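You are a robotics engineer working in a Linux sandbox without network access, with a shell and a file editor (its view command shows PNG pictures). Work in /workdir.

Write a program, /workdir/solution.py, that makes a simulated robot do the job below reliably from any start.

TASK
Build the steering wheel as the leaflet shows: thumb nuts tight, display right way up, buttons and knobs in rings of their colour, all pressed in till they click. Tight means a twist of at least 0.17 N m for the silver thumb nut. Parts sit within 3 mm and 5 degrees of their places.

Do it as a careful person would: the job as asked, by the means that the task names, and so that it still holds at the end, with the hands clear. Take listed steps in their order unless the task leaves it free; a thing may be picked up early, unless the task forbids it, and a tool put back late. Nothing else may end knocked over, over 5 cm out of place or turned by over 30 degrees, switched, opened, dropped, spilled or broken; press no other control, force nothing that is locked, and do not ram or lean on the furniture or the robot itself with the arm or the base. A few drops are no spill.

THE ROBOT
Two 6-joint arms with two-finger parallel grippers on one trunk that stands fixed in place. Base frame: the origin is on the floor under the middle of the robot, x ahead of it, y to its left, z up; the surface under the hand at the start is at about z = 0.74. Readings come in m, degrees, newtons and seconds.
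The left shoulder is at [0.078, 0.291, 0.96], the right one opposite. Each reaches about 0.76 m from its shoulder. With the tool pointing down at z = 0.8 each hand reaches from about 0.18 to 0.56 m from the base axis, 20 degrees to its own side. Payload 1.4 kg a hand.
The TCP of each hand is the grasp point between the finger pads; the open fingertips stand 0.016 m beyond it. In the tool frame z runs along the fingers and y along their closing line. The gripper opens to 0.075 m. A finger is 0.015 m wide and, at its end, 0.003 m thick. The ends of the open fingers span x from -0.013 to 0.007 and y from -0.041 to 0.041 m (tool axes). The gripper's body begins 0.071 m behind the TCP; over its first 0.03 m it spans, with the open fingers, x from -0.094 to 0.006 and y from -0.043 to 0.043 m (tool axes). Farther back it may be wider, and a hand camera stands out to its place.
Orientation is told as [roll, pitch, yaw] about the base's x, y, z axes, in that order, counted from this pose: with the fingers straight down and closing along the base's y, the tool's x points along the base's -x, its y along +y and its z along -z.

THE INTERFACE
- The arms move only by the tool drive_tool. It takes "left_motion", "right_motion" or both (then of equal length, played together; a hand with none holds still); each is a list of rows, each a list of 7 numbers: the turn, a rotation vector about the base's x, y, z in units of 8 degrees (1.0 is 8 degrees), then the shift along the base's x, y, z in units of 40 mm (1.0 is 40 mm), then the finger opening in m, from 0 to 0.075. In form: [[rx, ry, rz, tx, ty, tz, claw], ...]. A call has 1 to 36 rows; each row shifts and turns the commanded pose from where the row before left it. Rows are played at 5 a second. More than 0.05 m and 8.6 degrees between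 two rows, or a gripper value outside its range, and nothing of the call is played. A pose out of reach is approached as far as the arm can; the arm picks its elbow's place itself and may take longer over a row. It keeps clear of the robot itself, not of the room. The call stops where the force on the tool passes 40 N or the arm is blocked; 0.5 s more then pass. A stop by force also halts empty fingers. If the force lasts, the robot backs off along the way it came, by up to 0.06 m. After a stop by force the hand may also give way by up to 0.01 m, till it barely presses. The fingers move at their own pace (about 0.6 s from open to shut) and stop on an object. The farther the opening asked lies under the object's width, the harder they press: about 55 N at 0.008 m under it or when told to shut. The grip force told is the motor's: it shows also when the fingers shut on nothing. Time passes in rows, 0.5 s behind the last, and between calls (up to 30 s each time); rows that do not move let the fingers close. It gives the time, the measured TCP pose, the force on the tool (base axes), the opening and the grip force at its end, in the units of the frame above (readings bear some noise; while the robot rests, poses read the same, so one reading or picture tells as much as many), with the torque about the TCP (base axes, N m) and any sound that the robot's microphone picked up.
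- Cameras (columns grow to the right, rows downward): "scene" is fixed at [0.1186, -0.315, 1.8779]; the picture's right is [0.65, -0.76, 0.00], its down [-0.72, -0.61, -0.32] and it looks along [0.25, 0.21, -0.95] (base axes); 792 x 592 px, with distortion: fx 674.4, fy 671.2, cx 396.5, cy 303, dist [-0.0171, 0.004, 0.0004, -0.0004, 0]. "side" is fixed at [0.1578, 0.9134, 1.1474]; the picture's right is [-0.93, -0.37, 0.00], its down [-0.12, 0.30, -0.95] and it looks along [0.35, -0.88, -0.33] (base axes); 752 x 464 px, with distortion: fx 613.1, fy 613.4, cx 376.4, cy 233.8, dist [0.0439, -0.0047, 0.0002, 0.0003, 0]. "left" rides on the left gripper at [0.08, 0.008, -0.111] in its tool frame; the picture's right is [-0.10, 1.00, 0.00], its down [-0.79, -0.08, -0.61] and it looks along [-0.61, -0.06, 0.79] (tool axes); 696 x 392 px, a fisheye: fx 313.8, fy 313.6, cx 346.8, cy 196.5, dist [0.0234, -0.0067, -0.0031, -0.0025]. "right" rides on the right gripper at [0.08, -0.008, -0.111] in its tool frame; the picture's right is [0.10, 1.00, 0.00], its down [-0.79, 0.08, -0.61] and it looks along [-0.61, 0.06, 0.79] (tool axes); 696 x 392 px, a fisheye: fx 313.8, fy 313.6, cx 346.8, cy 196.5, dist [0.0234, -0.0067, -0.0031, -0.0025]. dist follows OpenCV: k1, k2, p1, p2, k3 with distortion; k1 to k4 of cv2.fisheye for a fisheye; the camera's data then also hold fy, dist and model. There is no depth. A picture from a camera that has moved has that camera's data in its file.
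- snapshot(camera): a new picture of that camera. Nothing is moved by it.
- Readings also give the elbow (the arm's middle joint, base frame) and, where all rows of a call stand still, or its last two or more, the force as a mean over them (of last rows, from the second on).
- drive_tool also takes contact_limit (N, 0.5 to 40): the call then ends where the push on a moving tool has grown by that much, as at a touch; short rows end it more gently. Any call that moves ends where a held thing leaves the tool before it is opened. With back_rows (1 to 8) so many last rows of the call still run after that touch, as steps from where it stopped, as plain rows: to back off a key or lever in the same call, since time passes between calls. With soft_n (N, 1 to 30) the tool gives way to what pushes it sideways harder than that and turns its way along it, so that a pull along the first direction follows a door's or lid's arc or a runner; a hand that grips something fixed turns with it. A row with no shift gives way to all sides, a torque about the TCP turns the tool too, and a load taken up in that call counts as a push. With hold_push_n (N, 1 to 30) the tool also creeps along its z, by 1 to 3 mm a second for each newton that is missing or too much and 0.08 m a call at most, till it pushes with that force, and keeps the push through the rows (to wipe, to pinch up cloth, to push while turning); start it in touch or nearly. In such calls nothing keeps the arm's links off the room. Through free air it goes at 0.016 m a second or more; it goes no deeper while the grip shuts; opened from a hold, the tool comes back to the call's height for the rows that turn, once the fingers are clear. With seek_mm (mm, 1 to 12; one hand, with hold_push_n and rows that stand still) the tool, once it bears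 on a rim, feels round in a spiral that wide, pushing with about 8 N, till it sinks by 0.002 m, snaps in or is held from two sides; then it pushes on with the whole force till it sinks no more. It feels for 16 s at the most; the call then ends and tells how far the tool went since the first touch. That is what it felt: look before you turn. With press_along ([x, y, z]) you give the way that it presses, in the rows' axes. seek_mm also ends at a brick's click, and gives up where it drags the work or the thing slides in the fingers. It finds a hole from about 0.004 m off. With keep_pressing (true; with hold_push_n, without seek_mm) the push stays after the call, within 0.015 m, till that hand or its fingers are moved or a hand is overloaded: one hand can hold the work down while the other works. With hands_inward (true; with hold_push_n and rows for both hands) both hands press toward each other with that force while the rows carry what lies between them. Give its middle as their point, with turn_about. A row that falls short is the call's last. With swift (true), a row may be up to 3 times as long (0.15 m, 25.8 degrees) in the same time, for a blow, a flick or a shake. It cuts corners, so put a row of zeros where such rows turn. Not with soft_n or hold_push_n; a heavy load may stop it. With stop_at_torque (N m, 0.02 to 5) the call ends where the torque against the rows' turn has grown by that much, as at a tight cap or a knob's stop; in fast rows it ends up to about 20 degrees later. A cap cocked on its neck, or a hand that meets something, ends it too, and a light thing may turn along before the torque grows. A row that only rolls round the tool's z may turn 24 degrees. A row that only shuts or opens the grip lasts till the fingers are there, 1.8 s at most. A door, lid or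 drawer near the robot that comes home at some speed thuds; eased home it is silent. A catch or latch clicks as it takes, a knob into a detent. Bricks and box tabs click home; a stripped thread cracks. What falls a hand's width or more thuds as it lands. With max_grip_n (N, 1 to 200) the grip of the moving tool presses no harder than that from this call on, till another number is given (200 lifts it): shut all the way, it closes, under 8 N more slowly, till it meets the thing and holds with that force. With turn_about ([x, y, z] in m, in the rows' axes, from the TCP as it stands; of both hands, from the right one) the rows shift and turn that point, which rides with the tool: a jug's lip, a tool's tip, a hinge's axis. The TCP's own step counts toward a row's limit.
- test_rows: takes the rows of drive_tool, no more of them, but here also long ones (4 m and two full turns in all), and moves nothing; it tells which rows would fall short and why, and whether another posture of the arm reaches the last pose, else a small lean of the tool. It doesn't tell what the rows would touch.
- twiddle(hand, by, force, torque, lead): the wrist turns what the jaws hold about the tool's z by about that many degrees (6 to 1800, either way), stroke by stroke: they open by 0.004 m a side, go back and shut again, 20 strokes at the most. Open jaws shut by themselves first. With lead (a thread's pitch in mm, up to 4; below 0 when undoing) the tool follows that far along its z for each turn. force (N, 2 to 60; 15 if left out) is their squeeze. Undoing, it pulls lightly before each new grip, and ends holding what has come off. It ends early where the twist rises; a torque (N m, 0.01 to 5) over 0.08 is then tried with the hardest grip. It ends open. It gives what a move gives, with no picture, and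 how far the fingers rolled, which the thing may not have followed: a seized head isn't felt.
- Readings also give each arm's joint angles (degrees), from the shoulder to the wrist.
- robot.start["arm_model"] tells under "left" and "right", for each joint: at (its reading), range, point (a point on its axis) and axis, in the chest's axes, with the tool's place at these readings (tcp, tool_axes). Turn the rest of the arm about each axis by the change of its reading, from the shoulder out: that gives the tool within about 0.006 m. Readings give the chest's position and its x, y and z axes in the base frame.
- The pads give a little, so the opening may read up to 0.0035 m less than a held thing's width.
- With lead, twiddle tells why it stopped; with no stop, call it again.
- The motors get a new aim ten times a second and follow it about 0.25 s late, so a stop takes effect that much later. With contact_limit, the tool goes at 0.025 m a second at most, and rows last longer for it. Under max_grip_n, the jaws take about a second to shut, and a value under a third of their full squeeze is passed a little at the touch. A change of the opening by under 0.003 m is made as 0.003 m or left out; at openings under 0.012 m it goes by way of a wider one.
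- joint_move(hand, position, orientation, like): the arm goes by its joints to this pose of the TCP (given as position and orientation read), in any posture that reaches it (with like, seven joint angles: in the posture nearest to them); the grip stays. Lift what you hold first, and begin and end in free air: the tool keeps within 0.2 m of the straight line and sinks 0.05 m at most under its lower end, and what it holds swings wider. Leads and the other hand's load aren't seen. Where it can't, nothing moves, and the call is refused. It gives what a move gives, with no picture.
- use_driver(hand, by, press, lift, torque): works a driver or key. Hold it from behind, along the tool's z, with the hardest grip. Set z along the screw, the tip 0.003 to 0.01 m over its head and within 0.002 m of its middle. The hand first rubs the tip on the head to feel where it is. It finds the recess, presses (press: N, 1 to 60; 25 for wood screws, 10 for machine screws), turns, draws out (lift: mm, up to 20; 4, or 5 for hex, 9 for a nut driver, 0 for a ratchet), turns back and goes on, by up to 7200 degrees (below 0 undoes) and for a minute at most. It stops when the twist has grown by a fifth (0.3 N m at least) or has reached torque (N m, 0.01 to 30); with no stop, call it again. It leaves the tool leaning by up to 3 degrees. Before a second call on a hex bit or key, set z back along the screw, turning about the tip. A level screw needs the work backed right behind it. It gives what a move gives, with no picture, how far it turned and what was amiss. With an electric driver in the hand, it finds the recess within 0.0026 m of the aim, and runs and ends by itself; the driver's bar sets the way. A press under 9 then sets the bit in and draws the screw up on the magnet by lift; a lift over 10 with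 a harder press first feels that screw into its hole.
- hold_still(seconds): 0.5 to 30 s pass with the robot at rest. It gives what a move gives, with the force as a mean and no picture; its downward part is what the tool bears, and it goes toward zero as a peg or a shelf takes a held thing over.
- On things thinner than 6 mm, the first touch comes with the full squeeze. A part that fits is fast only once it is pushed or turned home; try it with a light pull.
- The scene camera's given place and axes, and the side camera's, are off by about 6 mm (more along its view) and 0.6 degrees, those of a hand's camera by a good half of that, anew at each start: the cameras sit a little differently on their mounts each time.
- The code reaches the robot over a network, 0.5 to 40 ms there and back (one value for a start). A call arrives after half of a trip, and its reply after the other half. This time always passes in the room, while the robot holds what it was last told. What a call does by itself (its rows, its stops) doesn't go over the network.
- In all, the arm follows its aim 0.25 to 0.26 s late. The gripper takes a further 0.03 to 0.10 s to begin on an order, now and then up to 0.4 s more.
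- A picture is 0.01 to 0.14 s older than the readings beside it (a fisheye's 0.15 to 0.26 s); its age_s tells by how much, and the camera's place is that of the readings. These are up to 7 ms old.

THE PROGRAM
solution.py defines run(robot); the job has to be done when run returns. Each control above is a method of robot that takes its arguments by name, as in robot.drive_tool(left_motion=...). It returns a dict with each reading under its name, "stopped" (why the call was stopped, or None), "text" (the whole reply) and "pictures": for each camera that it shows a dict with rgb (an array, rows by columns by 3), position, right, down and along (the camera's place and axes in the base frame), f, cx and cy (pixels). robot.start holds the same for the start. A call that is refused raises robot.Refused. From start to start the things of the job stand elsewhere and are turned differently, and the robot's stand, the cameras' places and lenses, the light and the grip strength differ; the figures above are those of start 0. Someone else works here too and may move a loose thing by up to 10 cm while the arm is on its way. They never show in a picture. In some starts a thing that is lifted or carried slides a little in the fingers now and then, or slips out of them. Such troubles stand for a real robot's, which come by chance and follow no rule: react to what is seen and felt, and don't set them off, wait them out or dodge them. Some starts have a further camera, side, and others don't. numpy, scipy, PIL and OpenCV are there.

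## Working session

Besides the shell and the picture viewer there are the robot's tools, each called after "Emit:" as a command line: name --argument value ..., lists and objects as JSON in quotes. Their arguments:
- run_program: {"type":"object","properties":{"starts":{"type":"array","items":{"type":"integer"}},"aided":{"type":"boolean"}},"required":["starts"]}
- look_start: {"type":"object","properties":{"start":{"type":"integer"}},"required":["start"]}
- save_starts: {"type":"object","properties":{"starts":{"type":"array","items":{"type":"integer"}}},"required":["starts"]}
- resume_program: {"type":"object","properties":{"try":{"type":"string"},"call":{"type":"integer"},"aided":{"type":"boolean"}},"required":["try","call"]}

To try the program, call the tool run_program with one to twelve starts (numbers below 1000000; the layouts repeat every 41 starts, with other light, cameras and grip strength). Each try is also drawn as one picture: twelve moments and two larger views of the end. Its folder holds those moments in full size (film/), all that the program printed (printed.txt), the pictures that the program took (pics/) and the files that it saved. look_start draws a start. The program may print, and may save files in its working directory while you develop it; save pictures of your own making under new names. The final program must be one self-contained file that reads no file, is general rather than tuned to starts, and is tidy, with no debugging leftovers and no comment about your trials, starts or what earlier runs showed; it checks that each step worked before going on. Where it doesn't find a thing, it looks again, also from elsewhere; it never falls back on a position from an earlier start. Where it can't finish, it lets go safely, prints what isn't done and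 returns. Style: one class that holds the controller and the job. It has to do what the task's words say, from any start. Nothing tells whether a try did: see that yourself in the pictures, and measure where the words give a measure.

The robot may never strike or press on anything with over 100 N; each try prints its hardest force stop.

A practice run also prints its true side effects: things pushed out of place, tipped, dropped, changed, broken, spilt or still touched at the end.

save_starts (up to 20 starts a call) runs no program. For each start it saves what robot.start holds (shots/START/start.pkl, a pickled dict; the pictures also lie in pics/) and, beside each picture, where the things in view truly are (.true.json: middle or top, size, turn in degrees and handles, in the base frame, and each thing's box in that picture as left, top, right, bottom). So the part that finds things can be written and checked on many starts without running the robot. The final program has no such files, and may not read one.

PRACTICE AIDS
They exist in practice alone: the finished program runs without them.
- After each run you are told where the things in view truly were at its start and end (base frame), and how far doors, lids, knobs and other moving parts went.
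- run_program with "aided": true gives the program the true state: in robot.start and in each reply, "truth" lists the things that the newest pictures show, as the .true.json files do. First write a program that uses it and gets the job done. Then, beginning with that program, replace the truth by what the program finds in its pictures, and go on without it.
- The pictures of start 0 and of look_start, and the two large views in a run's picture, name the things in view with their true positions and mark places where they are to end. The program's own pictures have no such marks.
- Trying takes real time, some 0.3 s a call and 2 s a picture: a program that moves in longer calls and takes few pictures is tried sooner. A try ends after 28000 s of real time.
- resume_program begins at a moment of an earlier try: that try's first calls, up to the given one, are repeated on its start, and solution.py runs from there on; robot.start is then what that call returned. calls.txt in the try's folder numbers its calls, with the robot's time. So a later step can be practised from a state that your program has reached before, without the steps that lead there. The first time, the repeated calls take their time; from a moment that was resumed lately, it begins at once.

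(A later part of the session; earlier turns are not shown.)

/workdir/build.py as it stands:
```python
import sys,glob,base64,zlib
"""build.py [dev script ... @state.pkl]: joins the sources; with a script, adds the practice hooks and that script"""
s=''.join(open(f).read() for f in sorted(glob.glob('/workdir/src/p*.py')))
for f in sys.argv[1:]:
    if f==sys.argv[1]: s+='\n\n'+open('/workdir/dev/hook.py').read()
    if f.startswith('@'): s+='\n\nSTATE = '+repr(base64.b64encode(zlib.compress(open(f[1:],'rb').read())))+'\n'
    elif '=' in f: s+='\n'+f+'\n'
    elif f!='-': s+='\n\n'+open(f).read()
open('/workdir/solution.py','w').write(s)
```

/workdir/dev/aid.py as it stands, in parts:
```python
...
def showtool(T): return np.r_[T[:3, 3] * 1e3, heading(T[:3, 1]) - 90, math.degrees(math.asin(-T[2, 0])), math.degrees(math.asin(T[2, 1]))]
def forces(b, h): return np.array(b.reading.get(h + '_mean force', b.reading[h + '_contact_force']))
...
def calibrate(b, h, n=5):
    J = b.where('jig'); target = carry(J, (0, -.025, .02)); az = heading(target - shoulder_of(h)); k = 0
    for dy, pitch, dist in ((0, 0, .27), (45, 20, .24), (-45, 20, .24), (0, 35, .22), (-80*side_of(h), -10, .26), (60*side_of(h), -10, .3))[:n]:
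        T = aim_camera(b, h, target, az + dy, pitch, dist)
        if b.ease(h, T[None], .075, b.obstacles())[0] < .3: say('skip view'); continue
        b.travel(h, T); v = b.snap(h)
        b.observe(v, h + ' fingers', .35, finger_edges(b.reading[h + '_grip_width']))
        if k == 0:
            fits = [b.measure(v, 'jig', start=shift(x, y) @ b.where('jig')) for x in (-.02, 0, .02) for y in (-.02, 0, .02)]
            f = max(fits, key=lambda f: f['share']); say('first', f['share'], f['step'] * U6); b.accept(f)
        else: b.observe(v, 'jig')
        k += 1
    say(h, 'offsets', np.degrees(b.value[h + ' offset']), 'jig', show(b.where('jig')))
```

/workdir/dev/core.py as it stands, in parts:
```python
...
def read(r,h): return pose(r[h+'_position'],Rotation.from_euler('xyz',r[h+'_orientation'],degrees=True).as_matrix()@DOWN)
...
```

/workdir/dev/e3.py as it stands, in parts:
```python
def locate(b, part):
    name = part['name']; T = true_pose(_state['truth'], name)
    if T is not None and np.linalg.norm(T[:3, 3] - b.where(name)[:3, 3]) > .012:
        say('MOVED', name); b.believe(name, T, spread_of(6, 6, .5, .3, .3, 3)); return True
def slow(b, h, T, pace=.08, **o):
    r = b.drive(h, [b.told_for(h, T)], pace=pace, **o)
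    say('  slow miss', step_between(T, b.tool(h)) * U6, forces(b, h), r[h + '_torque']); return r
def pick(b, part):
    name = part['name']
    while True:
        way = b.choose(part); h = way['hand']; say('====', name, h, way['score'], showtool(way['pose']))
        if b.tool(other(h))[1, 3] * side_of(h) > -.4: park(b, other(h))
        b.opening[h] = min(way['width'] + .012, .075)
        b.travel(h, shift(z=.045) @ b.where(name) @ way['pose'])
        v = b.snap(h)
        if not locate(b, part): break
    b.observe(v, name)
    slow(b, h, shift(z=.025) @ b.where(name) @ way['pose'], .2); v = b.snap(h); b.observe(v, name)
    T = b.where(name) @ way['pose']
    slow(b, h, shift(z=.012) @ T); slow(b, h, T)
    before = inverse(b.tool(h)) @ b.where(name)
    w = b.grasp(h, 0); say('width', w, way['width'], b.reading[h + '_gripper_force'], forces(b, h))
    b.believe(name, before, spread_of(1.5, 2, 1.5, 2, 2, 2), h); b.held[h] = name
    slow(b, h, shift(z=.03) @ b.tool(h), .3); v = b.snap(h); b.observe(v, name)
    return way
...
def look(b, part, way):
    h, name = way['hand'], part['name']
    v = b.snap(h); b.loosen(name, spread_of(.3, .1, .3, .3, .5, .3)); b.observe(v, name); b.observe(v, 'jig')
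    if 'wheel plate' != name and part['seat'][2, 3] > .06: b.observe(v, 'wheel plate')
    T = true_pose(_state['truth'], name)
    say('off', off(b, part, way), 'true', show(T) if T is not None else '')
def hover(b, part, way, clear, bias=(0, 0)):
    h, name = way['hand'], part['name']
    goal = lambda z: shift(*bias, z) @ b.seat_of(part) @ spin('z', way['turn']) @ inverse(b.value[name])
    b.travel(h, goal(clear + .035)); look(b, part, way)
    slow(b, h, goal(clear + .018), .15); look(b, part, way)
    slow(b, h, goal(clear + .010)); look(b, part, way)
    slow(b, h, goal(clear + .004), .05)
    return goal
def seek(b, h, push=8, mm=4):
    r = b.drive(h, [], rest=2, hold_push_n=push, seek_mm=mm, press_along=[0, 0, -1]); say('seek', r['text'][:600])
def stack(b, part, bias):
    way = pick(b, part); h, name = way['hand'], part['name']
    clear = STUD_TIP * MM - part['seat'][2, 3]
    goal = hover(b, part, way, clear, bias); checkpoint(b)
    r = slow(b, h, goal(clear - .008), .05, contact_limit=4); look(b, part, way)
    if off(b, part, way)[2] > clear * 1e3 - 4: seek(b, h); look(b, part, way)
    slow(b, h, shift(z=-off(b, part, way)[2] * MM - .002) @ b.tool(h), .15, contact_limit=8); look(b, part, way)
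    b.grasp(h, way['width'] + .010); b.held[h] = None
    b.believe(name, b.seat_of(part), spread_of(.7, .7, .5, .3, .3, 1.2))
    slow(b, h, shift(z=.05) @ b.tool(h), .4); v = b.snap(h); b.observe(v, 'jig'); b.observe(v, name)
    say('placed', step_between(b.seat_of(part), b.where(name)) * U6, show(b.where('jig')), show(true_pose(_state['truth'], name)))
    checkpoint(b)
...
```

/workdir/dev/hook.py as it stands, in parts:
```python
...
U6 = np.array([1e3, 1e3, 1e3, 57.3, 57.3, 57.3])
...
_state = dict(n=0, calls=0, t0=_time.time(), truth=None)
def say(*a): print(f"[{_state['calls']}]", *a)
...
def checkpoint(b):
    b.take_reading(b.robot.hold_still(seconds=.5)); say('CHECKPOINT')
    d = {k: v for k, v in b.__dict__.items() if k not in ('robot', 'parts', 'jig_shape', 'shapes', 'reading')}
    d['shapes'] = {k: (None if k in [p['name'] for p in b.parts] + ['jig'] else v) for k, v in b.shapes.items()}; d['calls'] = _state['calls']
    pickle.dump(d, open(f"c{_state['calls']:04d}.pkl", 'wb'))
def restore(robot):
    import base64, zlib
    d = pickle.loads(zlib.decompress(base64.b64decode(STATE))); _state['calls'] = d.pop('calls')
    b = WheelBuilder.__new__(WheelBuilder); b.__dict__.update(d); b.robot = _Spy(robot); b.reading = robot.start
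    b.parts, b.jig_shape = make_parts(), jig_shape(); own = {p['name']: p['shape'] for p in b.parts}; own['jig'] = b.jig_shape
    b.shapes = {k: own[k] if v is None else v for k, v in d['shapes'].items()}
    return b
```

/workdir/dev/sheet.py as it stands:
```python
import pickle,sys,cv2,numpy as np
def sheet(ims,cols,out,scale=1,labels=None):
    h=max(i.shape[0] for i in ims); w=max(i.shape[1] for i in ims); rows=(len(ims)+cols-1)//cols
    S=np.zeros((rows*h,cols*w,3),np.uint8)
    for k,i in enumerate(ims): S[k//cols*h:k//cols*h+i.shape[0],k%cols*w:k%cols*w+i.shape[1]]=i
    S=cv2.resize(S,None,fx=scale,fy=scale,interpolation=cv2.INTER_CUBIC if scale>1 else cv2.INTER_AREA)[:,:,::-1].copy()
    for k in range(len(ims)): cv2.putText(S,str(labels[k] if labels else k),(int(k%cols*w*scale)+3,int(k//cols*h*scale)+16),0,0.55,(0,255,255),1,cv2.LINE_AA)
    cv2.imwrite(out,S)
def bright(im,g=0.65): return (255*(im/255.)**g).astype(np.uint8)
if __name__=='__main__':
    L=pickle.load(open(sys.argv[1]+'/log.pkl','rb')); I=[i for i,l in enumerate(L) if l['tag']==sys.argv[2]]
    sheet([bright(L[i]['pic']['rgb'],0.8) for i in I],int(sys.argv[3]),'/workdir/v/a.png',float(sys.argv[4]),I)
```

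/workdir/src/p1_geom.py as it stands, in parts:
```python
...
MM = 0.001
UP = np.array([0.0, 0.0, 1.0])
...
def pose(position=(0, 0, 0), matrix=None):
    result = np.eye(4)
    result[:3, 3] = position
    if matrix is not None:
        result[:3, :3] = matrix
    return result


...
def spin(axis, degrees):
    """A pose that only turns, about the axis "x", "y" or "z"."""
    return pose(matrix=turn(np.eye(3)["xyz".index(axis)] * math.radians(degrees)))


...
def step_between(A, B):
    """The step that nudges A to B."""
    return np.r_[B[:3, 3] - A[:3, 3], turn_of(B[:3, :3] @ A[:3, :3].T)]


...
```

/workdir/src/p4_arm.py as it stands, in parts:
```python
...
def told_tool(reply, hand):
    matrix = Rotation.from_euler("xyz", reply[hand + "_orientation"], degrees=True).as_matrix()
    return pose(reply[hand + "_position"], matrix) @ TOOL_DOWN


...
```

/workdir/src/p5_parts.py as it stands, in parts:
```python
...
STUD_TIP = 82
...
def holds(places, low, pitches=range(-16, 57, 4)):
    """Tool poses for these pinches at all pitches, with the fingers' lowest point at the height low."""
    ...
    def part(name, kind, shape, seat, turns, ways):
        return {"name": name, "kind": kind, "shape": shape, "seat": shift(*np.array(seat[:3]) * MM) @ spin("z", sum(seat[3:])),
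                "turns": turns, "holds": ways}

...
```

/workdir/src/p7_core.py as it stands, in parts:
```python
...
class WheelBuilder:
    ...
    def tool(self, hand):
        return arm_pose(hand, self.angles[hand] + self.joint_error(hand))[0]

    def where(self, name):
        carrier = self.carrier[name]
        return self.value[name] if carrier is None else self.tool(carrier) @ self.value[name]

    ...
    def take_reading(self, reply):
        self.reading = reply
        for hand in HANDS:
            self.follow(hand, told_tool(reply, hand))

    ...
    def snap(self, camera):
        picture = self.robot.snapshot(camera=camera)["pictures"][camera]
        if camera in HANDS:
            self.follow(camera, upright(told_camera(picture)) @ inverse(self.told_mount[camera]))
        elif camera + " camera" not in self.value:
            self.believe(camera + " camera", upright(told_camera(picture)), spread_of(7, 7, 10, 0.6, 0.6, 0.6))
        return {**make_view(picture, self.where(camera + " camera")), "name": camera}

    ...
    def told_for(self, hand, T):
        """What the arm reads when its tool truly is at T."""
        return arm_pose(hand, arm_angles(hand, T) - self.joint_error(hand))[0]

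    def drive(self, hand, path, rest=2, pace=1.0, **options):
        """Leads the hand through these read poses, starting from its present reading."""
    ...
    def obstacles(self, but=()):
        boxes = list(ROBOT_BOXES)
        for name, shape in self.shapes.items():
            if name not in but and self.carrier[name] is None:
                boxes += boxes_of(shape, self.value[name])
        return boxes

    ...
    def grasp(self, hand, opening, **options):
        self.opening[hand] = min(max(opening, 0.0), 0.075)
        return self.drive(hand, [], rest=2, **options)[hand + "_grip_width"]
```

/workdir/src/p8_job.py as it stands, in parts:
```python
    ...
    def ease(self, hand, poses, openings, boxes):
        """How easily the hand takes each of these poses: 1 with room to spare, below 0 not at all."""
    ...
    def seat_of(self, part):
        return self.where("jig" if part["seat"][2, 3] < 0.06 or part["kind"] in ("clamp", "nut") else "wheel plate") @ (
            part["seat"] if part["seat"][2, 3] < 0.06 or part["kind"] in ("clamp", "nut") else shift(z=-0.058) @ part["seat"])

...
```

```bash
cd /workdir; grep -v "see \|^left_\|^right_" runs/012_start0/printed.txt | cut -c1-150; tail -5 runs/012_start0/calls.txt | cut -c1-200
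```

```text
[3] skip view
[5] first 0.8762438426490397 [ 3.7  2.   1.7 -0.6 -2.   1.3]
[9] skip view
[9] skip view
[9] right offsets [-0.4  0.   0.5  0.7  1.   1.3] jig [482.8 -42.8 740.  -90.2   0. ]
[10] skip view
[12] first 0.930269268473076 [ 2.9 -4.3 -0.7  0.3  0.6 -1.4]
[16] skip view
[16] skip view
[16] left offsets [-0.3 -0.5  1.  -0.6  0.6 -1.6] jig [484.2 -46.5 740.  -90.3   0. ]
[16] ==== paddle bar left 0.9675990937495763 [-87.5  25.1  11.6  90.   12.    0. ]
[19]   slow miss [-0.4  0.1  0.3  0.1 -0.1  0.7] [-0.1 -0.1  0.7] [0.02, 0.01, 0.02]
[21]   slow miss [ 0.9  0.9 -1.3  0.1 -0.   0.6] [-0.3 -0.   0.3] [0.02, 0.03, 0.0]
[22]   slow miss [-0.3  0.3  0.3  0.   0.3  0.1] [ 0.1 -0.1  1.3] [0.03, 0.01, -0.01]
[23] width 0.019 0.02 55.5 [-0.3 -0.3  2.1]
[24]   slow miss [ 1.3  0.5 -2.9  0.1 -0.1 -0.2] [ 0.3 -0.1 -1.9] [0.08, 0.0, 0.01]
[27] off [-7.4  2.6 74.1  0.8  0.8 -0.7] true [478.4 -43.  854.  -91.    1. ]
[28]   slow miss [-1.7  0.5 -3.5  0.5  0.3 -0.2] [ 2.6 -1.6 -1.4] [0.06, -0.01, -0.02]
[29] off [-2.6  0.7 53.7  0.7  0.6 -0.2] true [483.4 -45.  834.  -90.    1. ]
[30]   slow miss [ 1.3  0.7  0.3  0.1 -0.2  0.2] [ 1.7 -1.4 -1.4] [0.09, -0.02, -0.03]
[31] off [ 1.9  0.8 51.7  0.3 -0.1  0.2] true [487.4 -44.  832.  -90.    1. ]
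[32]   slow miss [ 2.   0.3  2.8 -0.2 -0.4  0.3] [-0.5  0.2 -1.2] [0.11, -0.01, 0.01]
[33] CHECKPOINT
[34]   reply drive_tool stopped in row 5 (left hand): TOUCH 
[34]   slow miss [ 0.5  0.1  8.4 -0.1 -0.3  0.3] [-3.3  1.4 -1.6] [0.08, -0.02, 0.01]
[35] off [ 2.6 -0.4 43.5 -0.3 -0.4  0.5] true [487.4 -45.  824.  -90.    1. ]
[36]   reply drive_tool stopped in row 2 (left hand): it sank and bears again, or is held from two sides; the commanded pose is now the measured one {
[36] seek time: 73.1
[37] off [ 1.1 -0.2 -5.  -1.9 -0.1  0.6] true [487.7 -45.  785.1 -89.    8. ]
[38]   slow miss [ 0.3  0.  -1.3  0.1 -0.1  0. ] [-2.7  1.3 -1. ] [0.11, -0.08, 0.01]
[39] off [ 1.2 -0.  -3.9 -1.8 -0.2  0.6] true [487.7 -45.  786.1 -89.    8. ]
[41]   slow miss [-0.7 -0.1 -3.   0.1  0.3 -0. ] [-1.1  0.8 -0.4] [-0.02, 0.0, 0.0]
[42] placed [ 1.4 -0.2 -0.1  0.1  0.1  0.7] [483.7 -46.3 740.  -90.6   0. ] [487.4 -45.  780.  -89.    0. ]
[43] CHECKPOINT
[43] ==== spacer right 0.9202081323114902 [-10.9  -4.5  19.6  53.1  12.    0. ]
[47]   slow miss [-0.7  0.1  0.7 -0.1  0.1  0.1] [0.3 0.3 0.9] [-0.02, 0.01, 0.0]
[49]   slow miss [ 1.4  0.4  0.5 -0.2 -0.1  0.3] [-0.5  0.3  0.9] [-0.01, 0.05, 0.01]
[50]   slow miss [-0.6 -0.3 -0.5  0.2 -0.1 -0.2] [-0.2  0.4  0.9] [-0.01, 0.01, 0.0]
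[51] width 0.0613 0.06155637791065216 54.7 [-0.9  0.1  1.9]
[52]   slow miss [ 0.8 -0.4 -2.8 -0.1 -0.2  0. ] [-0.  -0.1 -1.9] [-0.04, 0.02, 0.03]
[55] off [ 2.3  2.8 72.2  0.4 -0.5  0.2] true [489.1 -44.  856.1 -90.    1. ]
[56]   slow miss [-3.1 -2.3 -2.3 -0.7  0.9  0. ] [ 2.2  1.4 -1.1] [-0.01, 0.06, 0.0]
[57] off [-3.8 -2.1 52.3 -0.8  0.8  0.2] true [483.2 -49.  836.3 -90.    2. ]
[58]   slow miss [ 0.2 -0.5  1.5 -0.4  0.   0.1] [ 1.6  1.4 -0.6] [0.02, 0.04, 0.03]
[59] off [ 0.  -0.2 49.4 -0.4  0.1  0.1] true [486.1 -47.  833.1 -90.    1. ]
[60]   slow miss [-0.9 -1.  -2.3 -0.3  0.1  0.1] [ 2.6  1.8 -1.4] [0.03, 0.02, -0.02]
[61] CHECKPOINT
[62]   reply drive_tool stopped in row 4 (right hand): TOUCH 
[62]   slow miss [-0.9 -1.6  8.6 -0.3 -0.   0.1] [-1.3  0.9  1.2] [-0.08, -0.07, -0.04]
[63] off [-0.4 -1.8 38.9 -0.3 -0.2  0.1] true [486.1 -48.  823.1 -90.    1. ]
[64]   reply drive_tool stopped in row 2 (right hand): it sank and bears again, or is held from two sides; the commanded pose is now the measured one 
[64] seek time: 122.2
[65] off [ 1.2  0.8  0.6  0.1 -0.9 -0.4] true [487. -46. 784. -90.   0.]
[66]   slow miss [-0.1 -0.3  2.3 -0.   0.1 -0. ] [-3.3 -1.5  3. ] [-0.16, -0.06, 0.01]
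[67] off [ 1.1  0.9  0.7 -0.2 -0.9 -0.4] true [488. -45. 784. -90.   0.]
[69]   slow miss [ 1.4 -0.2 -7.3 -0.1  0.3 -0.1] [ 1.1  0.9 -0.5] [0.01, -0.01, 0.01]
[70] placed [ 0.7  0.8  0.8 -0.3 -0.2 -0.1] [483.4 -46.5 739.9 -90.7   0. ] [488. -46. 784. -90.   0.]
[71] CHECKPOINT
[71] ==== wheel plate left 0.8793732093640287 [-115.    -9.3   11.5   90.     8.     0. ]
[75]   slow miss [ 0.3  0.2  1.6  0.  -0.2  0.3] [-0.2 -0.1  0.7] [-0.01, 0.05, -0.01]
[77]   slow miss [-0.5 -0.4 -1.3 -0.1  0.2  0.2] [-2.2 -0.5  0.6] [-0.03, 0.03, 0.0]
[78]   slow miss [ 0.4 -0.8 -0.4  0.1 -0.1  0. ] [0.2 0.1 0.5] [-0.02, 0.0, 0.04]
[79] width 0.0286 0.032 54.9 [1.2 0.3 2.4]
[80]   slow miss [ 1.3  0.9 -7.2  0.3 -0.1  0. ] [ 0.2 -0.1 -3.1] [0.23, -0.02, 0.03]
[83] off [-4.1  3.7 55.1  0.6  0.8 -1.3] true [481.  -42.8 852.8 -91.    1. ]
[84]   slow miss [-2.5  0.8  1.5  0.4  0.4  0.1] [ 3.4 -2.  -2.4] [0.24, 0.03, 0.03]
[85] off [-0.7  3.2 42.3  0.4  0.4  0.4] true [485.  -43.  840.8 -90.    1. ]
[86]   slow miss [ 0.7 -1.4  3.6  0.1 -0.2  0.3] [-2.5  1.9 -2.1] [0.28, 0.03, 0.02]
[87] off [ 1.8 -1.3 38.7  0.  -0.3  0.3] true [487. -47. 837. -90.   0.]
[88]   slow miss [ 1.9 -0.3  1.3 -0.2 -0.6  0.4] [ 0.2 -0.2 -1.3] [0.28, 0.07, 0.01]
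[89] CHECKPOINT
[90]   reply drive_tool stopped in row 6 (left hand): TOUCH 
[90]   slow miss [-0.1  1.7  6.4  0.3 -0.4  0.3] [-0.1  0.  -1.6] [0.17, 0.05, 0.03]
[91] off [ 1.1 -0.  22.4 -0.  -0.3  0.3] true [487.  -45.  819.8 -90.    1. ]
[92]   reply drive_tool  {'the left tool went since the first touch': [-0.0017, 0.0003, -0.0045]}
[92] seek time: 176.6
[93] off [ 0.5  0.3  2.7 -3.8 -4.7  0.9] true [487.3 -45.2 799.9 -89.    6. ]
[94]   slow miss [-0.1 -0.2  4.2 -0.  -0.1  0. ] [4.1 1.2 8.1] [0.0, 0.21, -0.01]
[95] off [ 0.8  0.1  2.5 -3.9 -4.8  0.9] true [487.3 -45.2 799.9 -89.    6. ]
[97]   slow miss [-8.1  2.8 -6.6  0.7  1.9 -0. ] [ 0.6 -0.8 -1. ] [0.04, -0.04, 0.01]
[98] placed [ 1.3  0.3 -0.3 -0.2 -0.2  0.4] [483.  -46.7 740.  -90.8   0. ] [487. -45. 798. -90.   0.]
[99] CHECKPOINT
[99] ==== clamp plate right 0.6571284592069481 [-12.1  -7.4  18.   24.  -12.    0. ]
[103]   slow miss [-0.4  0.2  0.4 -0.1  0.1 -0.2] [ 0.2 -0.2  1. ] [0.04, 0.01, -0.01]
[105]   slow miss [ 0.2  0.1 -0.2  0.  -0.1 -0.2] [ 0.2 -0.1  0.6] [0.03, 0.0, 0.01]
[106]   slow miss [-1.6  0.7 -0.4  0.1  0.7  0. ] [-0.7  0.2  1. ] [-0.01, -0.03, 0.02]
[107] width 0.0613 0.06215942751904031 54.5 [-0.4 -0.   1.6]
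[108]   slow miss [ 1.4 -0.5 -1.7 -0.3 -0.7 -0. ] [ 0.1 -0.1 -1.6] [0.01, -0.03, -0.05]
[111] off [ 2.2 -3.6 52.2 -0.6 -0.4  0.7] true [488.1 -49.  855.1 -90.    1. ]
[112]   slow miss [-3.6 -1.5 -3.5 -0.5  0.6 -0. ] [ 2.8  1.3 -0.9] [-0.02, 0.0, 0.03]
[113] off [-3.6 -3.6 32.7 -0.9  0.7 -0.3] true [483.1 -49.1 836.3 -91.    2. ]
[114]   slow miss [ 0.2  0.2  4.   0.3 -0.1 -0.3] [ 0.4  0.3 -0.2] [-0.03, 0.03, -0.01]
[115] off [ 0.3  1.  34.7  0.5 -0.1 -0.3] true [486.1 -45.1 837.1 -91.    1. ]
[116]   slow miss [ 0.2  1.3  0.6  0.4 -0.1 -0.2] [-1.5 -0.9 -0.5] [-0.01, 0.04, 0.01]
[117] CHECKPOINT
[118]   reply drive_tool stopped in row 8 (right hand): TOUCH 
[118]   slow miss [ 0.5  0.9  7.1  0.4 -0.1 -0.1] [-1.9 -3.2  2.5] [-0.02, 0.0, 0.0]
[119] off [ 0.4  1.7 19.3  0.1 -0.3 -0.1] true [486.1 -44.  822.1 -90.    1. ]
[120]   reply drive_tool  {'the right tool went since the first touch': [0.0007, 0.0002, 0.0003]}
[120] seek time: 231.1
[121] off [ 0.9  0.7  0.5 -0.4  1.4  0. ] true [487.1 -45.  803.3 -90.    2. ]
[122]   slow miss [-0.3 -0.3  2.   0.2 -0.1  0. ] [-0.3 -2.6  9.5] [0.04, -0.22, -0.22]
[123] off [ 1.1  0.7  0.5 -0.7  1.3  0.3] true [487.1 -44.9 803.3 -89.    2. ]
[125]   slow miss [ 6.2  0.9 -9.9 -0.4 -1.4  0.2] [ 0.2  0.  -0.9] [0.01, -0.01, 0.01]
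[126] placed [ 1.5  0.2  0.  -0.1 -0.1 -1.1] [482.6 -46.8 740.  -90.7   0.1] [487.  -45.1 802.  -91.    0. ]
[127] CHECKPOINT
123 232.3 s snapshot
124 233.4 s drive_tool
125 235.1 s drive_tool
126 235.1 s snapshot
127 236.2 s hold_still
```

```bash
cd /workdir && python - <<'E'
s=open('dev/e3.py').read()
i=s.index('def stack(')
open('dev/aid2.py','w').write(s[:i].replace("say('seek', r['text'][:600])","say('seek', forces(b, h))").replace("if T is not None and np.linalg.norm(T[:3, 3] - b.where(name)[:3, 3]) > .012:","if T is not None and 'nut' not in name and np.linalg.norm(T[:3, 3] - b.where(name)[:3, 3]) > .012:"))
E
cat > dev/e4.py <<'E'
def nuts():
    return [(t['centre'], t['yaw'], t['tilt'], {k: v for k, v in t.items() if k not in ('name', 'centre', 'yaw', 'tilt', 'size', 'box')}) for t in _state['truth'] if 'nut' in t['name'] and t['centre'][2] > .8]
def run(robot):
    b = restore(robot); part = b.parts[4]
    way = pick(b, part); h, name = way['hand'], part['name']
    clear = STUD_TIP * MM - part['seat'][2, 3]
    goal = hover(b, part, way, clear); checkpoint(b)
    r = slow(b, h, goal(clear - .012), .05, contact_limit=4); look(b, part, way); say(nuts())
    seek(b, h, 5); look(b, part, way); say(nuts(), showtool(b.tool(h))); checkpoint(b)
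    for k in range(8):
        r = b.robot.twiddle(hand=h, by=360, force=15, lead=1.5, torque=.2); b.take_reading(r)
        say(r['text'].split('time:')[0][-300:], r['text'].split('chest axes')[-1][-300:], showtool(b.tool(h)))
        b.snap(h); say(nuts())
E
python build.py dev/aid.py dev/aid2.py dev/e4.py @runs/012_start0/c0127.pkl
```

```text
(no output)
```

Emit:
resume_program --try "012_start0" --call 127 --aided true

```text
start 0: the program ran to its end; ended at 731 s after 38 calls; force stops 0; side effects: none; picture: runs/013_start0/film.png
truly, at the start (base frame, m): shift paddle bar middle [0.327, 0.292, 0.764], turned -74.0 degrees; wheel spacer middle [0.337, -0.379, 0.747], turned -5.0 degrees; steering wheel plate middle [0.522, 0.268, 0.764], turned -104.0 degrees; clamp plate middle [0.229, -0.356, 0.744], turned -53.0 degrees; silver thumb nut middle [0.353, 0.045, 0.746], turned 146.0 degrees; silver thumb nut middle [0.361, -0.024, 0.746], turned -61.0 degrees; silver thumb nut middle [0.375, -0.159, 0.746], turned -78.0 degrees; red push button middle [0.213, -0.041, 0.749], turned 163.0 degrees; yellow push button middle [0.338, 0.093, 0.749], turned -95.0 degrees; white push button middle [0.343, -0.082, 0.749], turned -3.0 degrees; green push button middle [0.252, -0.003, 0.749], turned 5.0 degrees; orange push button middle [0.35, -0.272, 0.749], turned 16.0 degrees; blue push button middle [0.288, -0.021, 0.758], turned -90.0 degrees; purple rotary knob middle [0.46, -0.385, 0.755], turned -90.0 degrees; gold rotary knob middle [0.536, -0.503, 0.751], turned -2.0 degrees; dash display middle [0.527, -0.415, 0.756], turned -90.0 degrees
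truly, at the end (base frame, m): shift paddle bar middle [0.487, -0.045, 0.782], turned -89.0 degrees; wheel spacer middle [0.479, -0.045, 0.791], turned -90.0 degrees; steering wheel plate middle [0.498, -0.045, 0.8], turned -90.0 degrees; clamp plate middle [0.478, -0.045, 0.806], turned -90.0 degrees; silver thumb nut middle [0.497, -0.072, 0.816], turned 132.0 degrees; silver thumb nut middle [0.361, -0.024, 0.746], turned -61.0 degrees; silver thumb nut middle [0.375, -0.159, 0.746], turned -78.0 degrees; red push button middle [0.213, -0.041, 0.749], turned 163.0 degrees; yellow push button middle [0.338, 0.093, 0.749], turned -95.0 degrees; white push button middle [0.343, -0.082, 0.749], turned -3.0 degrees; green push button middle [0.252, -0.003, 0.749], turned 5.0 degrees; orange push button middle [0.35, -0.272, 0.749], turned 16.0 degrees; blue push button middle [0.288, -0.021, 0.758], turned -90.0 degrees; purple rotary knob middle [0.46, -0.385, 0.755], turned -90.0 degrees; gold rotary knob middle [0.536, -0.503, 0.751], turned -2.0 degrees; dash display middle [0.527, -0.415, 0.756], turned -90.0 degrees
497, -0.072, 0.822], 119.0, 0, {'foot_top_z': [0.816, 0.829]})] [491.1 -75.2 836.3  28.7  10.6  -0.9]
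[149] CHECKPOINT
[150]   reply twiddle  {'fingers rolled': 360.0, 'strokes': 4}
[150]  : [[1.0, 0.0, 0.0], [0.0, 1.0, 0.0], [0.0, 0.0, 1.0]]
fingers rolled: 360.0
strokes: 4 [498.9 -71.8 834.   33.9  10.9  -1.2]
[151] [([0.497, -0.072, 0.821], 150.0, 0, {'foot_top_z': [0.815, 0.828]})]
[152]   reply twiddle  {'fingers rolled': 360.0, 'strokes': 4}
[152]  : [[1.0, 0.0, 0.0], [0.0, 1.0, 0.0], [0.0, 0.0, 1.0]]
fingers rolled: 360.0
strokes: 4 [493.2 -77.5 832.6  19.   11.8   2.1]
[153] [([0.497, -0.072, 0.821], 178.0, 0, {'foot_top_z': [0.814, 0.827]})]
[154]   reply twiddle  {'fingers rolled': 360.0, 'strokes': 9}
[154]  : [[1.0, 0.0, 0.0], [0.0, 1.0, 0.0], [0.0, 0.0, 1.0]]
fingers rolled: 360.0
strokes: 9 [489.  -75.5 826.8 -67.2  -1.6  11.7]
[155] [([0.497, -0.072, 0.819], 136.0, 0, {'foot_top_z': [0.813, 0.826]})]
[156]   reply twiddle  {'fingers rolled': 360.0, 'strokes': 6}
[156]  : [[1.0, 0.0, 0.0], [0.0, 1.0, 0.0], [0.0, 0.0, 1.0]]
fingers rolled: 360.0
strokes: 6 [490.3 -71.8 828.8 -61.   -1.1  12.7]
[157] [([0.497, -0.072, 0.819], 173.0, 0, {'foot_top_z': [0.812, 0.825]})]
[158]   reply twiddle  {'fingers rolled': 360.0, 'strokes': 8}
[158]  : [[1.0, 0.0, 0.0], [0.0, 1.0, 0.0], [0.0, 0.0, 1.0]]
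fingers rolled: 360.0
strokes: 8 [489.6 -75.5 826.4 -22.6   6.6  10.7]
[159] [([0.497, -0.072, 0.818], -177.0, 0, {'foot_top_z': [0.811, 0.824]})]
[160]   reply twiddle  {'fingers rolled': 291.0, 'strokes': 5}
[160]  : [[1.0, 0.0, 0.0], [0.0, 1.0, 0.0], [0.0, 0.0, 1.0]]
fingers rolled: 291.0
strokes: 5 [489.6 -76.6 827.7 -82.7  -6.6  11.8]
[161] [([0.497, -0.072, 0.817], -103.0, 0, {'foot_top_z': [0.81, 0.823]})]
[162]   reply twiddle the twist at the wrist rose to the torque asked for {'fingers rolled': 115.0, 'strokes': 5}
[162]  : [[1.0, 0.0, 0.0], [0.0, 1.0, 0.0], [0.0, 0.0, 1.0]]
fingers rolled: 115.0
strokes: 5
stopped: the twist at the wrist rose to the torque asked for [490.9 -75.3 829.2 -74.5  -5.1  13.2]
[163] [([0.497, -0.072, 0.816], 130.0, 0, {'foot_top_z': [0.81, 0.823]})]
[164]   reply twiddle the twist at the wrist rose to the torque asked for {'fingers rolled': 61.0, 'strokes': 3}
[164]  : [[1.0, 0.0, 0.0], [0.0, 1.0, 0.0], [0.0, 0.0, 1.0]]
fingers rolled: 61.0
strokes: 3
stopped: the twist at the wrist rose to the torque asked for [487.7 -70.  831.7 -49.4   0.8  13.6]
[165] [([0.497, -0.072, 0.816], 132.0, 0, {'foot_top_z': [0.81, 0.823]})]
```

```bash
cd /workdir; grep -v "^left_\|^right_" runs/013_start0/printed.txt | cut -c1-170 | head -42; cat runs/013_start0/calls.txt | tail -22 | tr '\n' ';'; cd runs/013_start0; python -c "
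import sys; sys.path.insert(0,'/workdir/dev')
from sheet import *
import glob
F=sorted(glob.glob('o*.jpg')); F=[F[i] for i in (1,2,5,6,7,-1)]
sheet([cv2.imread(f)[150:650,400:1000,::-1] for f in F],3,'/workdir/v/a.png',.85,F)"
```

```text
[127] ==== thumb nut 1 right 1.2797364222231113 [  0.    1.9  19.1 -90.   12.    0. ]
[129]   see r thumb nut 1 ok 1.00 n102 [-2.5 -0.1  5.4  0.7 -0.5 -0.2] sd [7.  7.1 3.4 0.7 0.6 3.1]
[130]   slow miss [-0.  -0.4 -0.2  0.   0.1  0.2] [ 0.2 -0.1  0.5] [-0.03, 0.07, 0.0]
[131]   see r thumb nut 1 ok 1.00 n114 [-0.8 -0.3  0.7 -0.   0.2  0.3] sd [1.7 1.8 1.9 0.5 0.5 2.6]
[132]   slow miss [ 0.1  0.3 -1.3  0.  -0.1 -0. ] [ 0.1 -0.6  0.7] [0.01, 0.07, -0.01]
[133]   slow miss [-0.5  0.4  0.5  0.  -0.1 -0. ] [-0.   0.2  0.8] [-0.04, 0.05, 0.01]
[134] width 0.0216 0.022 54.8 [0.9 0.8 5.1]
[135]   slow miss [ 1.2  0.2 -4.1  0.2 -0.1  0. ] [-0.1  0.4 -1.1] [0.05, -0.02, -0.03]
[136]   see r thumb nut 1 ok 0.91 n98 [-0.1  0.8 -0.4 -0.  -0.  -0.2] sd [1.9 1.7 1.5 2.  2.  2. ]
[138]   see r thumb nut 1 ok 0.97 n100 [0.  0.  0.  0.  0.  0.2] sd [0.9 0.6 0.9 0.9 1.  1.9]
[138]   see r jig ok 0.92 n38 [ 0.3 -0.9 -2.4 -0.3  0.  -0.1] sd [4.1 4.  3.6 0.5 0.6 0.6]
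[138]   see r wheel plate ok 0.97 n371 [ 0.9  0.   0.3 -0.   0.1 -0.4] sd [0.4 1.1 1.8 0.3 0.3 0.3]
[138] off [ 4.2  2.9 54.4  0.2 -0.8  1.2] true [499.9 -69.1 862.7 120.    1. ]
[139]   slow miss [-1.7 -0.5 -1.  -0.1  0.3  0.2] [ 2.2  1.2 -0. ] [0.05, -0.02, 0.02]
[140]   see r thumb nut 1 ok 1.00 n100 [-0.1 -0.2  0.3  0.  -0.3 -0.1] sd [0.8 0.5 0.8 0.8 0.8 1.8]
[140]   see r jig ok 0.85 n75 [ 5.1  2.4  3.9  0.4 -0.9  0.1] sd [2.2 1.9 2.1 0.3 0.4 0.3]
[140]   see r wheel plate ok 0.99 n412 [ 0.7 -0.5  0.7  0.   0.1 -0.4] sd [0.3 0.7 1.  0.2 0.2 0.2]
[140] off [-5.2 -1.6 25.  -0.5  0.7  0.2] true [494.9 -71.1 837.7 119.    1. ]
[141]   slow miss [-3.2 -0.1  1.  -0.3  0.5 -0.1] [-0.3 -0.1 -0.2] [0.02, 0.05, 0.01]
[142]   see r thumb nut 1 ok 1.00 n100 [ 0.1 -0.  -0.  -0.  -0.3  0. ] sd [0.7 0.5 0.8 0.7 0.8 1.7]
[142]   see r jig ok 0.93 n58 [-4.6 -1.8 -4.2 -0.5  0.8  0.2] sd [1.3 0.9 1.5 0.2 0.3 0.2]
[142]   see r wheel plate ok 0.99 n411 [ 0.2  0.1  0.2 -0.  -0.1 -0.2] sd [0.3 0.5 0.8 0.1 0.1 0.1]
[142] off [ 0.5  0.9 26.7  0.1 -0.6 -0.2] true [497.  -71.  834.7 119.    0. ]
[143]   slow miss [-0.6 -0.4  0.8  0.1 -0.2 -0.3] [0.1 0.2 0.4] [-0.05, 0.03, 0.01]
[144] CHECKPOINT
[145]   reply drive_tool stopped in row 6 (right hand): TOUCH 
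[145]   slow miss [-0.4 -0.6 11.5 -0.1  0.  -0.3] [-1.4 -0.6 -0.5] [0.0, -0.02, 0.01]
[146]   see r thumb nut 1 ok 1.01 n100 [-0.  -0.1  0.1 -0.   0.   0.1] sd [0.7 0.5 0.7 0.7 0.8 1.6]
[146]   see r jig ok 0.95 n70 [-0.5  0.1 -0.3 -0.   0.1  0.1] sd [1.9 1.4 2.1 0.2 0.3 0.2]
[146]   see r wheel plate ok 1.00 n437 [ 0.3 -0.6  0.5  0.1 -0.  -0.2] sd [0.3 0.7 0.9 0.1 0.1 0.1]
[146] off [ 0.7 -0.5 11.1 -0.2 -0.1 -0.3] true [496.9 -72.1 819.7 119.    1. ]
[146] [([0.497, -0.072, 0.826], 119.0, 1, {'foot_top_z': [0.819, 0.833]})]
[147]   reply drive_tool  {'the right tool went since the first touch': [0.0, 0.0003, -0.0009]}
[147] seek [-1.2 -0.8  5.7]
[148]   see r thumb nut 1 ok 1.01 n100 [ 0.1  0.   0.9  0.6 -0.9  0.1] sd [0.7 0.4 0.7 0.6 0.8 1.6]
[148]   see r jig ok 0.95 n76 [-1.7  2.5 -0.   0.   0.1  0.2] sd [1.8 1.6 1.8 0.2 0.3 0.2]
[148]   see r wheel plate ok 1.00 n448 [ 0.2  0.5 -0.5  0.1 -0.  -0.3] sd [0.3 0.7 0.9 0.1 0.1 0.1]
[148] off [ 0.4 -1.   7.4 -0.9 -0.6 -0.6] true [497.  -72.  815.7 119.    0. ]
[148] [([0.497, -0.072, 0.822], 119.0, 0, {'foot_top_z': [0.816, 0.829]})] [491.1 -75.2 836.3  28.7  10.6  -0.9]
[149] CHECKPOINT
[150]   reply twiddle  {'fingers rolled': 360.0, 'strokes': 4}
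[150]  : [[1.0, 0.0, 0.0], [0.0, 1.0, 0.0], [0.0, 0.0, 1.0]]
144 260.1 s hold_still;145 261.8 s drive_tool;146 261.8 s snapshot;147 279.6 s drive_tool;148 279.6 s snapshot;149 280.8 s hold_still;150 311.9 s twiddle;151 311.9 s snapshot;152 369.5 s twiddle;153 369.5 s snapshot;154 453.7 s twiddle;155 453.7 s snapshot;156 523.2 s twiddle;157 523.2 s snapshot;158 595.3 s twiddle;159 595.3 s snapshot;160 658.6 s twiddle;161 658.6 s snapshot;162 701.6 s twiddle;163 701.6 s snapshot;164 731.2 s twiddle;165 731.2 s snapshot;
```

View /workdir/v/a.png

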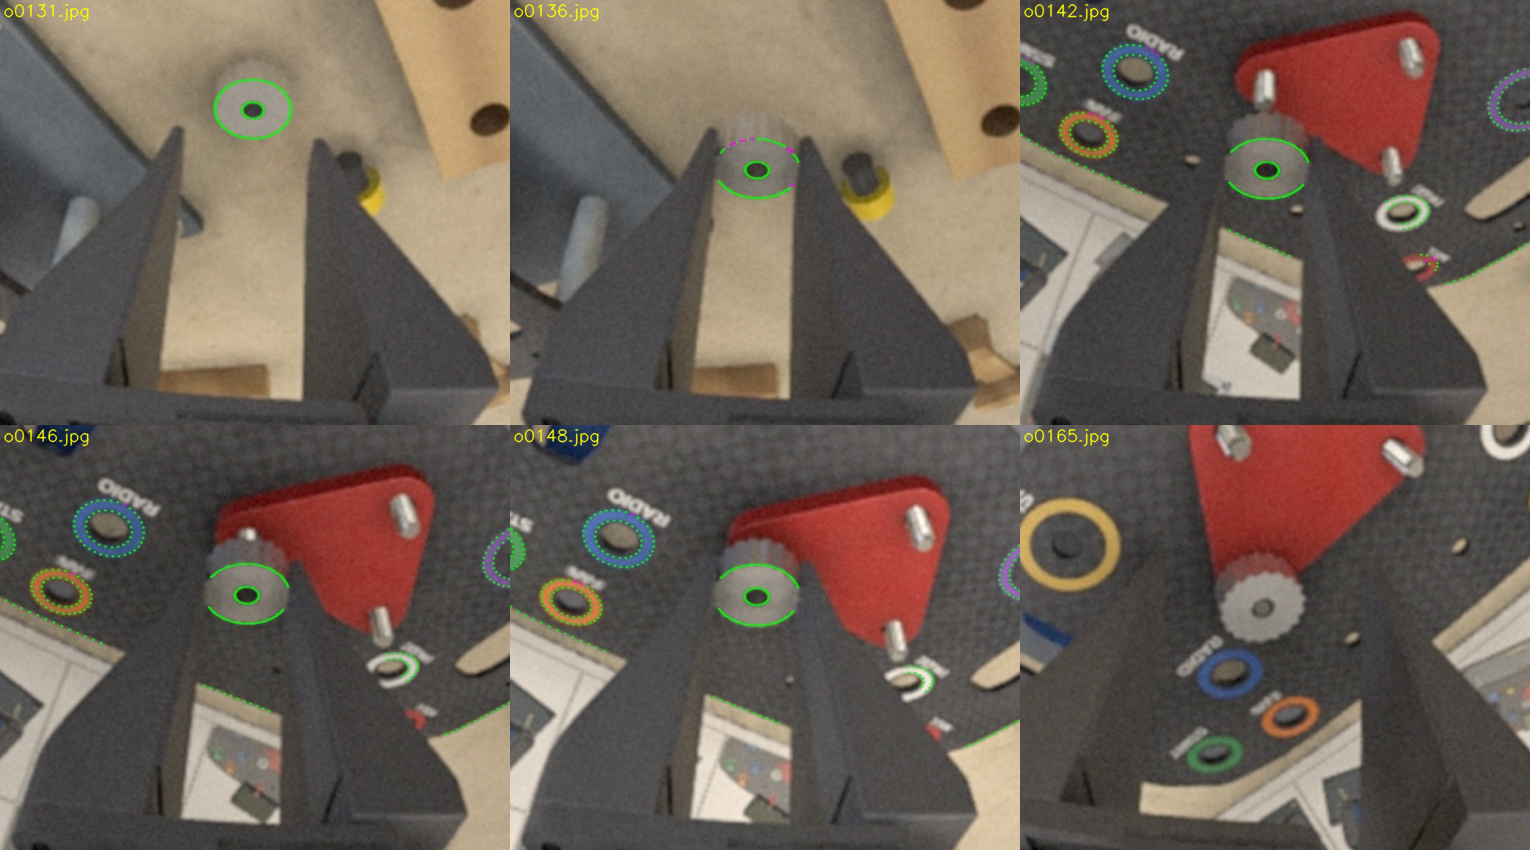

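```bash
cd /workdir && cat > dev/e5.py <<'E'
def nuts():
    return [(t['foot_top_z'][0], t['yaw'], t['tilt']) for t in _state['truth'] if 'nut' in t['name'] and t['centre'][2] > .8]
def rows_for(b, h, path, openings, last):
    rows = []
    for T, o in zip(path, openings):
        s = step_between(last, T); last = T
        rows.append(np.r_[np.degrees(s[3:]) / 8, s[:3] / .04, o].tolist())
    return rows
def run(robot):
    b = restore(robot); part = b.parts[4]; h = 'right'; name = part['name']
    b.held[h] = None; b.shapes.pop(name); seat = b.seat_of(part)[:3, 3]
    b.grasp(h, .032)
    yaws = np.arange(-180, 181, 5)
    for pitch in (4, 8, 12, 16, 20, 28, 36):
        P = holds([((0, 0), 0, 22, 0)], 4.5, [pitch])['poses'][0]
        e = b.ease(h, np.array([pose(seat) @ spin('z', y) @ P for y in yaws]), .032, b.obstacles())
        say(pitch, yaws[e > .4][[0, -1]] if (e > .4).any() else None, (e > .4).sum())
    rise = .006; turned = 0
    def at(yaw, pitch): return b.told_for(h, pose(seat + UP * rise) @ spin('z', yaw) @ holds([((0, 0), 0, 22, 0)], 4.5, [pitch])['poses'][0])
    def rep(tag, T):
        say(tag, step_between(T, told_tool(b.reading, h)) * U6, forces(b, h), b.reading[h + '_torque'], b.reading[h + '_grip_width'], b.reading[h + '_gripper_force'], b.reading['time'])
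    def swing(a, c, pitch, rate, opening, wait=1, **o):
        n = max(math.ceil(abs(c - a) / rate), 1); path = [at(a, pitch)] * wait + [at(y, pitch) for y in np.linspace(a, c, n + 1)[1:]]
        b.opening[h] = opening
        b.take_reading(b.robot.drive_tool(right_motion=rows_for(b, h, path, [opening] * len(path), b.cmd), swift=True, **o)); b.cmd = path[-1]; rep(f'swing {c} {opening}', path[-1])
    b.drive(h, [at(30, 20)], pace=.5); b.cmd = told_tool(b.reading, h); yaw = 30
    for k, (rate, squeeze) in enumerate([(12, .019), (18, .019), (24, .019), (18, .020), (18, .018), (18, .019)] + [(18, .019)] * 10):
        swing(yaw, 110, 20, rate, .032); swing(110, -50, 20, rate, squeeze, 2); yaw = -50; turned += 160; rise = max(.006 - turned / 360e3, 0)
        b.snap(h); say(nuts())
    checkpoint(b)
    for squeeze in (.020, .019, .017, .015, 0):
        swing(yaw, 60, 20, 18, .032)
        for a in (60, 50, 40, 20): swing(a, a - (10 if a > 40 else 20), 20, 5, squeeze, 2 if a == 60 else 0)
        yaw = 0; b.snap(h); say(nuts())
E
python build.py dev/aid.py dev/aid2.py dev/e5.py @runs/013_start0/c0149.pkl
```

```text
(no output)
```

Emit:
resume_program --try "013_start0" --call 149 --aided true

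```text
start 0: the program ran to its end; ended at 405 s after 81 calls; force stops 0; side effects: wheel nut0 is still touched; picture: runs/014_start0/film.png
truly, at the start (base frame, m): shift paddle bar middle [0.327, 0.292, 0.764], turned -74.0 degrees; wheel spacer middle [0.337, -0.379, 0.747], turned -5.0 degrees; steering wheel plate middle [0.522, 0.268, 0.764], turned -104.0 degrees; clamp plate middle [0.229, -0.356, 0.744], turned -53.0 degrees; silver thumb nut middle [0.353, 0.045, 0.746], turned 146.0 degrees; silver thumb nut middle [0.361, -0.024, 0.746], turned -61.0 degrees; silver thumb nut middle [0.375, -0.159, 0.746], turned -78.0 degrees; red push button middle [0.213, -0.041, 0.749], turned 163.0 degrees; yellow push button middle [0.338, 0.093, 0.749], turned -95.0 degrees; white push button middle [0.343, -0.082, 0.749], turned -3.0 degrees; green push button middle [0.252, -0.003, 0.749], turned 5.0 degrees; orange push button middle [0.35, -0.272, 0.749], turned 16.0 degrees; blue push button middle [0.288, -0.021, 0.758], turned -90.0 degrees; purple rotary knob middle [0.46, -0.385, 0.755], turned -90.0 degrees; gold rotary knob middle [0.536, -0.503, 0.751], turned -2.0 degrees; dash display middle [0.527, -0.415, 0.756], turned -90.0 degrees
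truly, at the end (base frame, m): shift paddle bar middle [0.487, -0.045, 0.782], turned -89.0 degrees; steering wheel plate middle [0.498, -0.045, 0.8], turned -90.0 degrees; clamp plate middle [0.479, -0.045, 0.806], turned -91.0 degrees; silver thumb nut middle [0.497, -0.072, 0.822], turned -152.0 degrees; silver thumb nut middle [0.361, -0.024, 0.746], turned -61.0 degrees; silver thumb nut middle [0.375, -0.159, 0.746], turned -78.0 degrees; red push button middle [0.213, -0.041, 0.749], turned 163.0 degrees; yellow push button middle [0.338, 0.093, 0.749], turned -95.0 degrees; white push button middle [0.343, -0.082, 0.749], turned -3.0 degrees; green push button middle [0.252, -0.003, 0.749], turned 5.0 degrees; orange push button middle [0.35, -0.272, 0.749], turned 16.0 degrees; blue push button middle [0.288, -0.021, 0.758], turned -90.0 degrees; purple rotary knob middle [0.46, -0.385, 0.755], turned -90.0 degrees; gold rotary knob middle [0.536, -0.503, 0.751], turned -2.0 degrees; dash display middle [0.527, -0.415, 0.756], turned -90.0 degrees; wheel grip middle [0.647, -0.399, 0.754], turned 40.0 degrees
 [-1.7  7.8 14.4  3.  -5.6 30.1] [2.2 1.5 4.7] [0.0, -0.02, 0.03] 0.0199 0.2 374.6
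[204] swing 20 0.02 [ 0.7  9.2 15.1  1.3 -6.8 30.3] [0.7 1.3 2.3] [-0.04, -0.02, 0.02] 0.0199 0.0 375.9
[205] swing 0 0.02 [ 1.9  9.  15.4 -1.  -7.  30. ] [2.7 2.  2.4] [-0.02, 0.02, 0.06] 0.0199 0.1 377.2
[206] [(0.816, -154.0, 0)]
[207] swing 60 0.032 [ 2.4  4.6 15.3  3.1 -4.8 25.3] [-2.5 -2.5  0.4] [0.01, -0.03, -0.01] 0.0319 0.0 379.0
[208] swing 50 0.019 [-2.8  6.8 14.3  3.3 -4.6 30. ] [1.  0.8 3.8] [0.05, 0.0, 0.03] 0.0188 0.1 380.5
[209] swing 40 0.019 [-1.7  8.  14.2  2.8 -5.3 30.1] [2.  0.6 3.6] [0.05, -0.02, 0.03] 0.0188 0.1 381.4
[210] swing 20 0.019 [ 0.5  9.  15.   1.3 -6.8 30.2] [2.6 2.  3.4] [-0.01, 0.0, 0.04] 0.0188 0.0 382.8
[211] swing 0 0.019 [ 1.3  9.  15.4 -0.9 -7.  30. ] [-0.4  0.   1.8] [-0.02, 0.0, 0.04] 0.0188 0.1 384.1
[212] [(0.816, -154.0, 0)]
[213] swing 60 0.032 [-0.4  4.  14.7  2.9 -4.3 27.2] [-1.2 -1.  -0.2] [-0.03, -0.05, 0.01] 0.0319 0.0 386.0
[214] swing 50 0.017 [-2.1  6.3 14.3  3.1 -4.7 30. ] [1.5 1.1 3.8] [-0.01, -0.03, 0.0] 0.0168 0.1 387.6
[215] swing 40 0.017 [-1.5  7.3 14.4  2.6 -5.8 30.1] [1.2 0.8 3.5] [-0.02, -0.01, 0.03] 0.0168 0.0 388.5
[216] swing 20 0.017 [ 0.3  8.3 15.1  1.  -6.4 30.1] [0.5 1.  1.9] [-0.06, -0.04, 0.05] 0.0168 0.1 389.8
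[217] swing 0 0.017 [-1.8  6.4 15.3 -1.3 -6.  29.8] [-1.7 -1.4  0.5] [0.04, -0.03, 0.02] 0.0168 0.0 391.1
[218] [(0.816, -152.0, 0)]
[219] swing 60 0.032 [-1.1  4.9 14.7  3.  -4.2 27.3] [-2.3 -1.2 -0.5] [0.0, -0.04, -0.03] 0.0319 0.0 393.1
[220] swing 50 0.015 [-3.1  6.8 14.2  3.5 -4.6 30. ] [1.7 0.8 2.9] [0.02, -0.01, 0.06] 0.0148 0.0 394.6
[221] swing 40 0.015 [-2.3  7.7 14.3  2.7 -5.4 30. ] [1.5 1.3 5.1] [-0.02, -0.02, 0.05] 0.0148 0.1 395.5
[222] swing 20 0.015 [-0.4  8.8 14.7  1.3 -6.5 30.2] [3.  0.5 4.8] [-0.01, -0.03, 0.03] 0.0148 0.1 396.8
[223] swing 0 0.015 [-2.3  7.  14.3 -1.2 -6.  29.8] [0.  0.1 0.2] [0.0, 0.02, 0.02] 0.0148 0.2 398.1
[224] [(0.816, -151.0, 0)]
[225] swing 60 0.032 [-0.7  3.6 14.5  3.  -4.2 27.4] [-1.6 -0.4  0.2] [-0.02, -0.04, -0.01] 0.0319 0.1 400.1
[226] swing 50 0 [-4.8  5.4 14.3  3.4 -3.9 30. ] [ 0.5 -0.5  3. ] [-0.03, 0.03, 0.03] 0.0 42.6 401.6
[227] swing 40 0 [-4.5  5.  14.4  2.6 -4.8 29.9] [1.2 0.  5.3] [0.02, 0.01, 0.04] 0.0 42.3 402.5
[228] swing 20 0 [-2.5  5.  15.   0.3 -5.8 29.8] [0.4 0.1 4.7] [-0.01, 0.04, 0.01] 0.0 42.5 403.8
[229] swing 0 0 [-2.2  4.7 15.4 -1.8 -5.9 29.8] [-1.5 -2.9  1.1] [-0.03, 0.02, 0.0] 0.0 42.4 405.1
[230] [(0.816, -152.0, 0)]
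```

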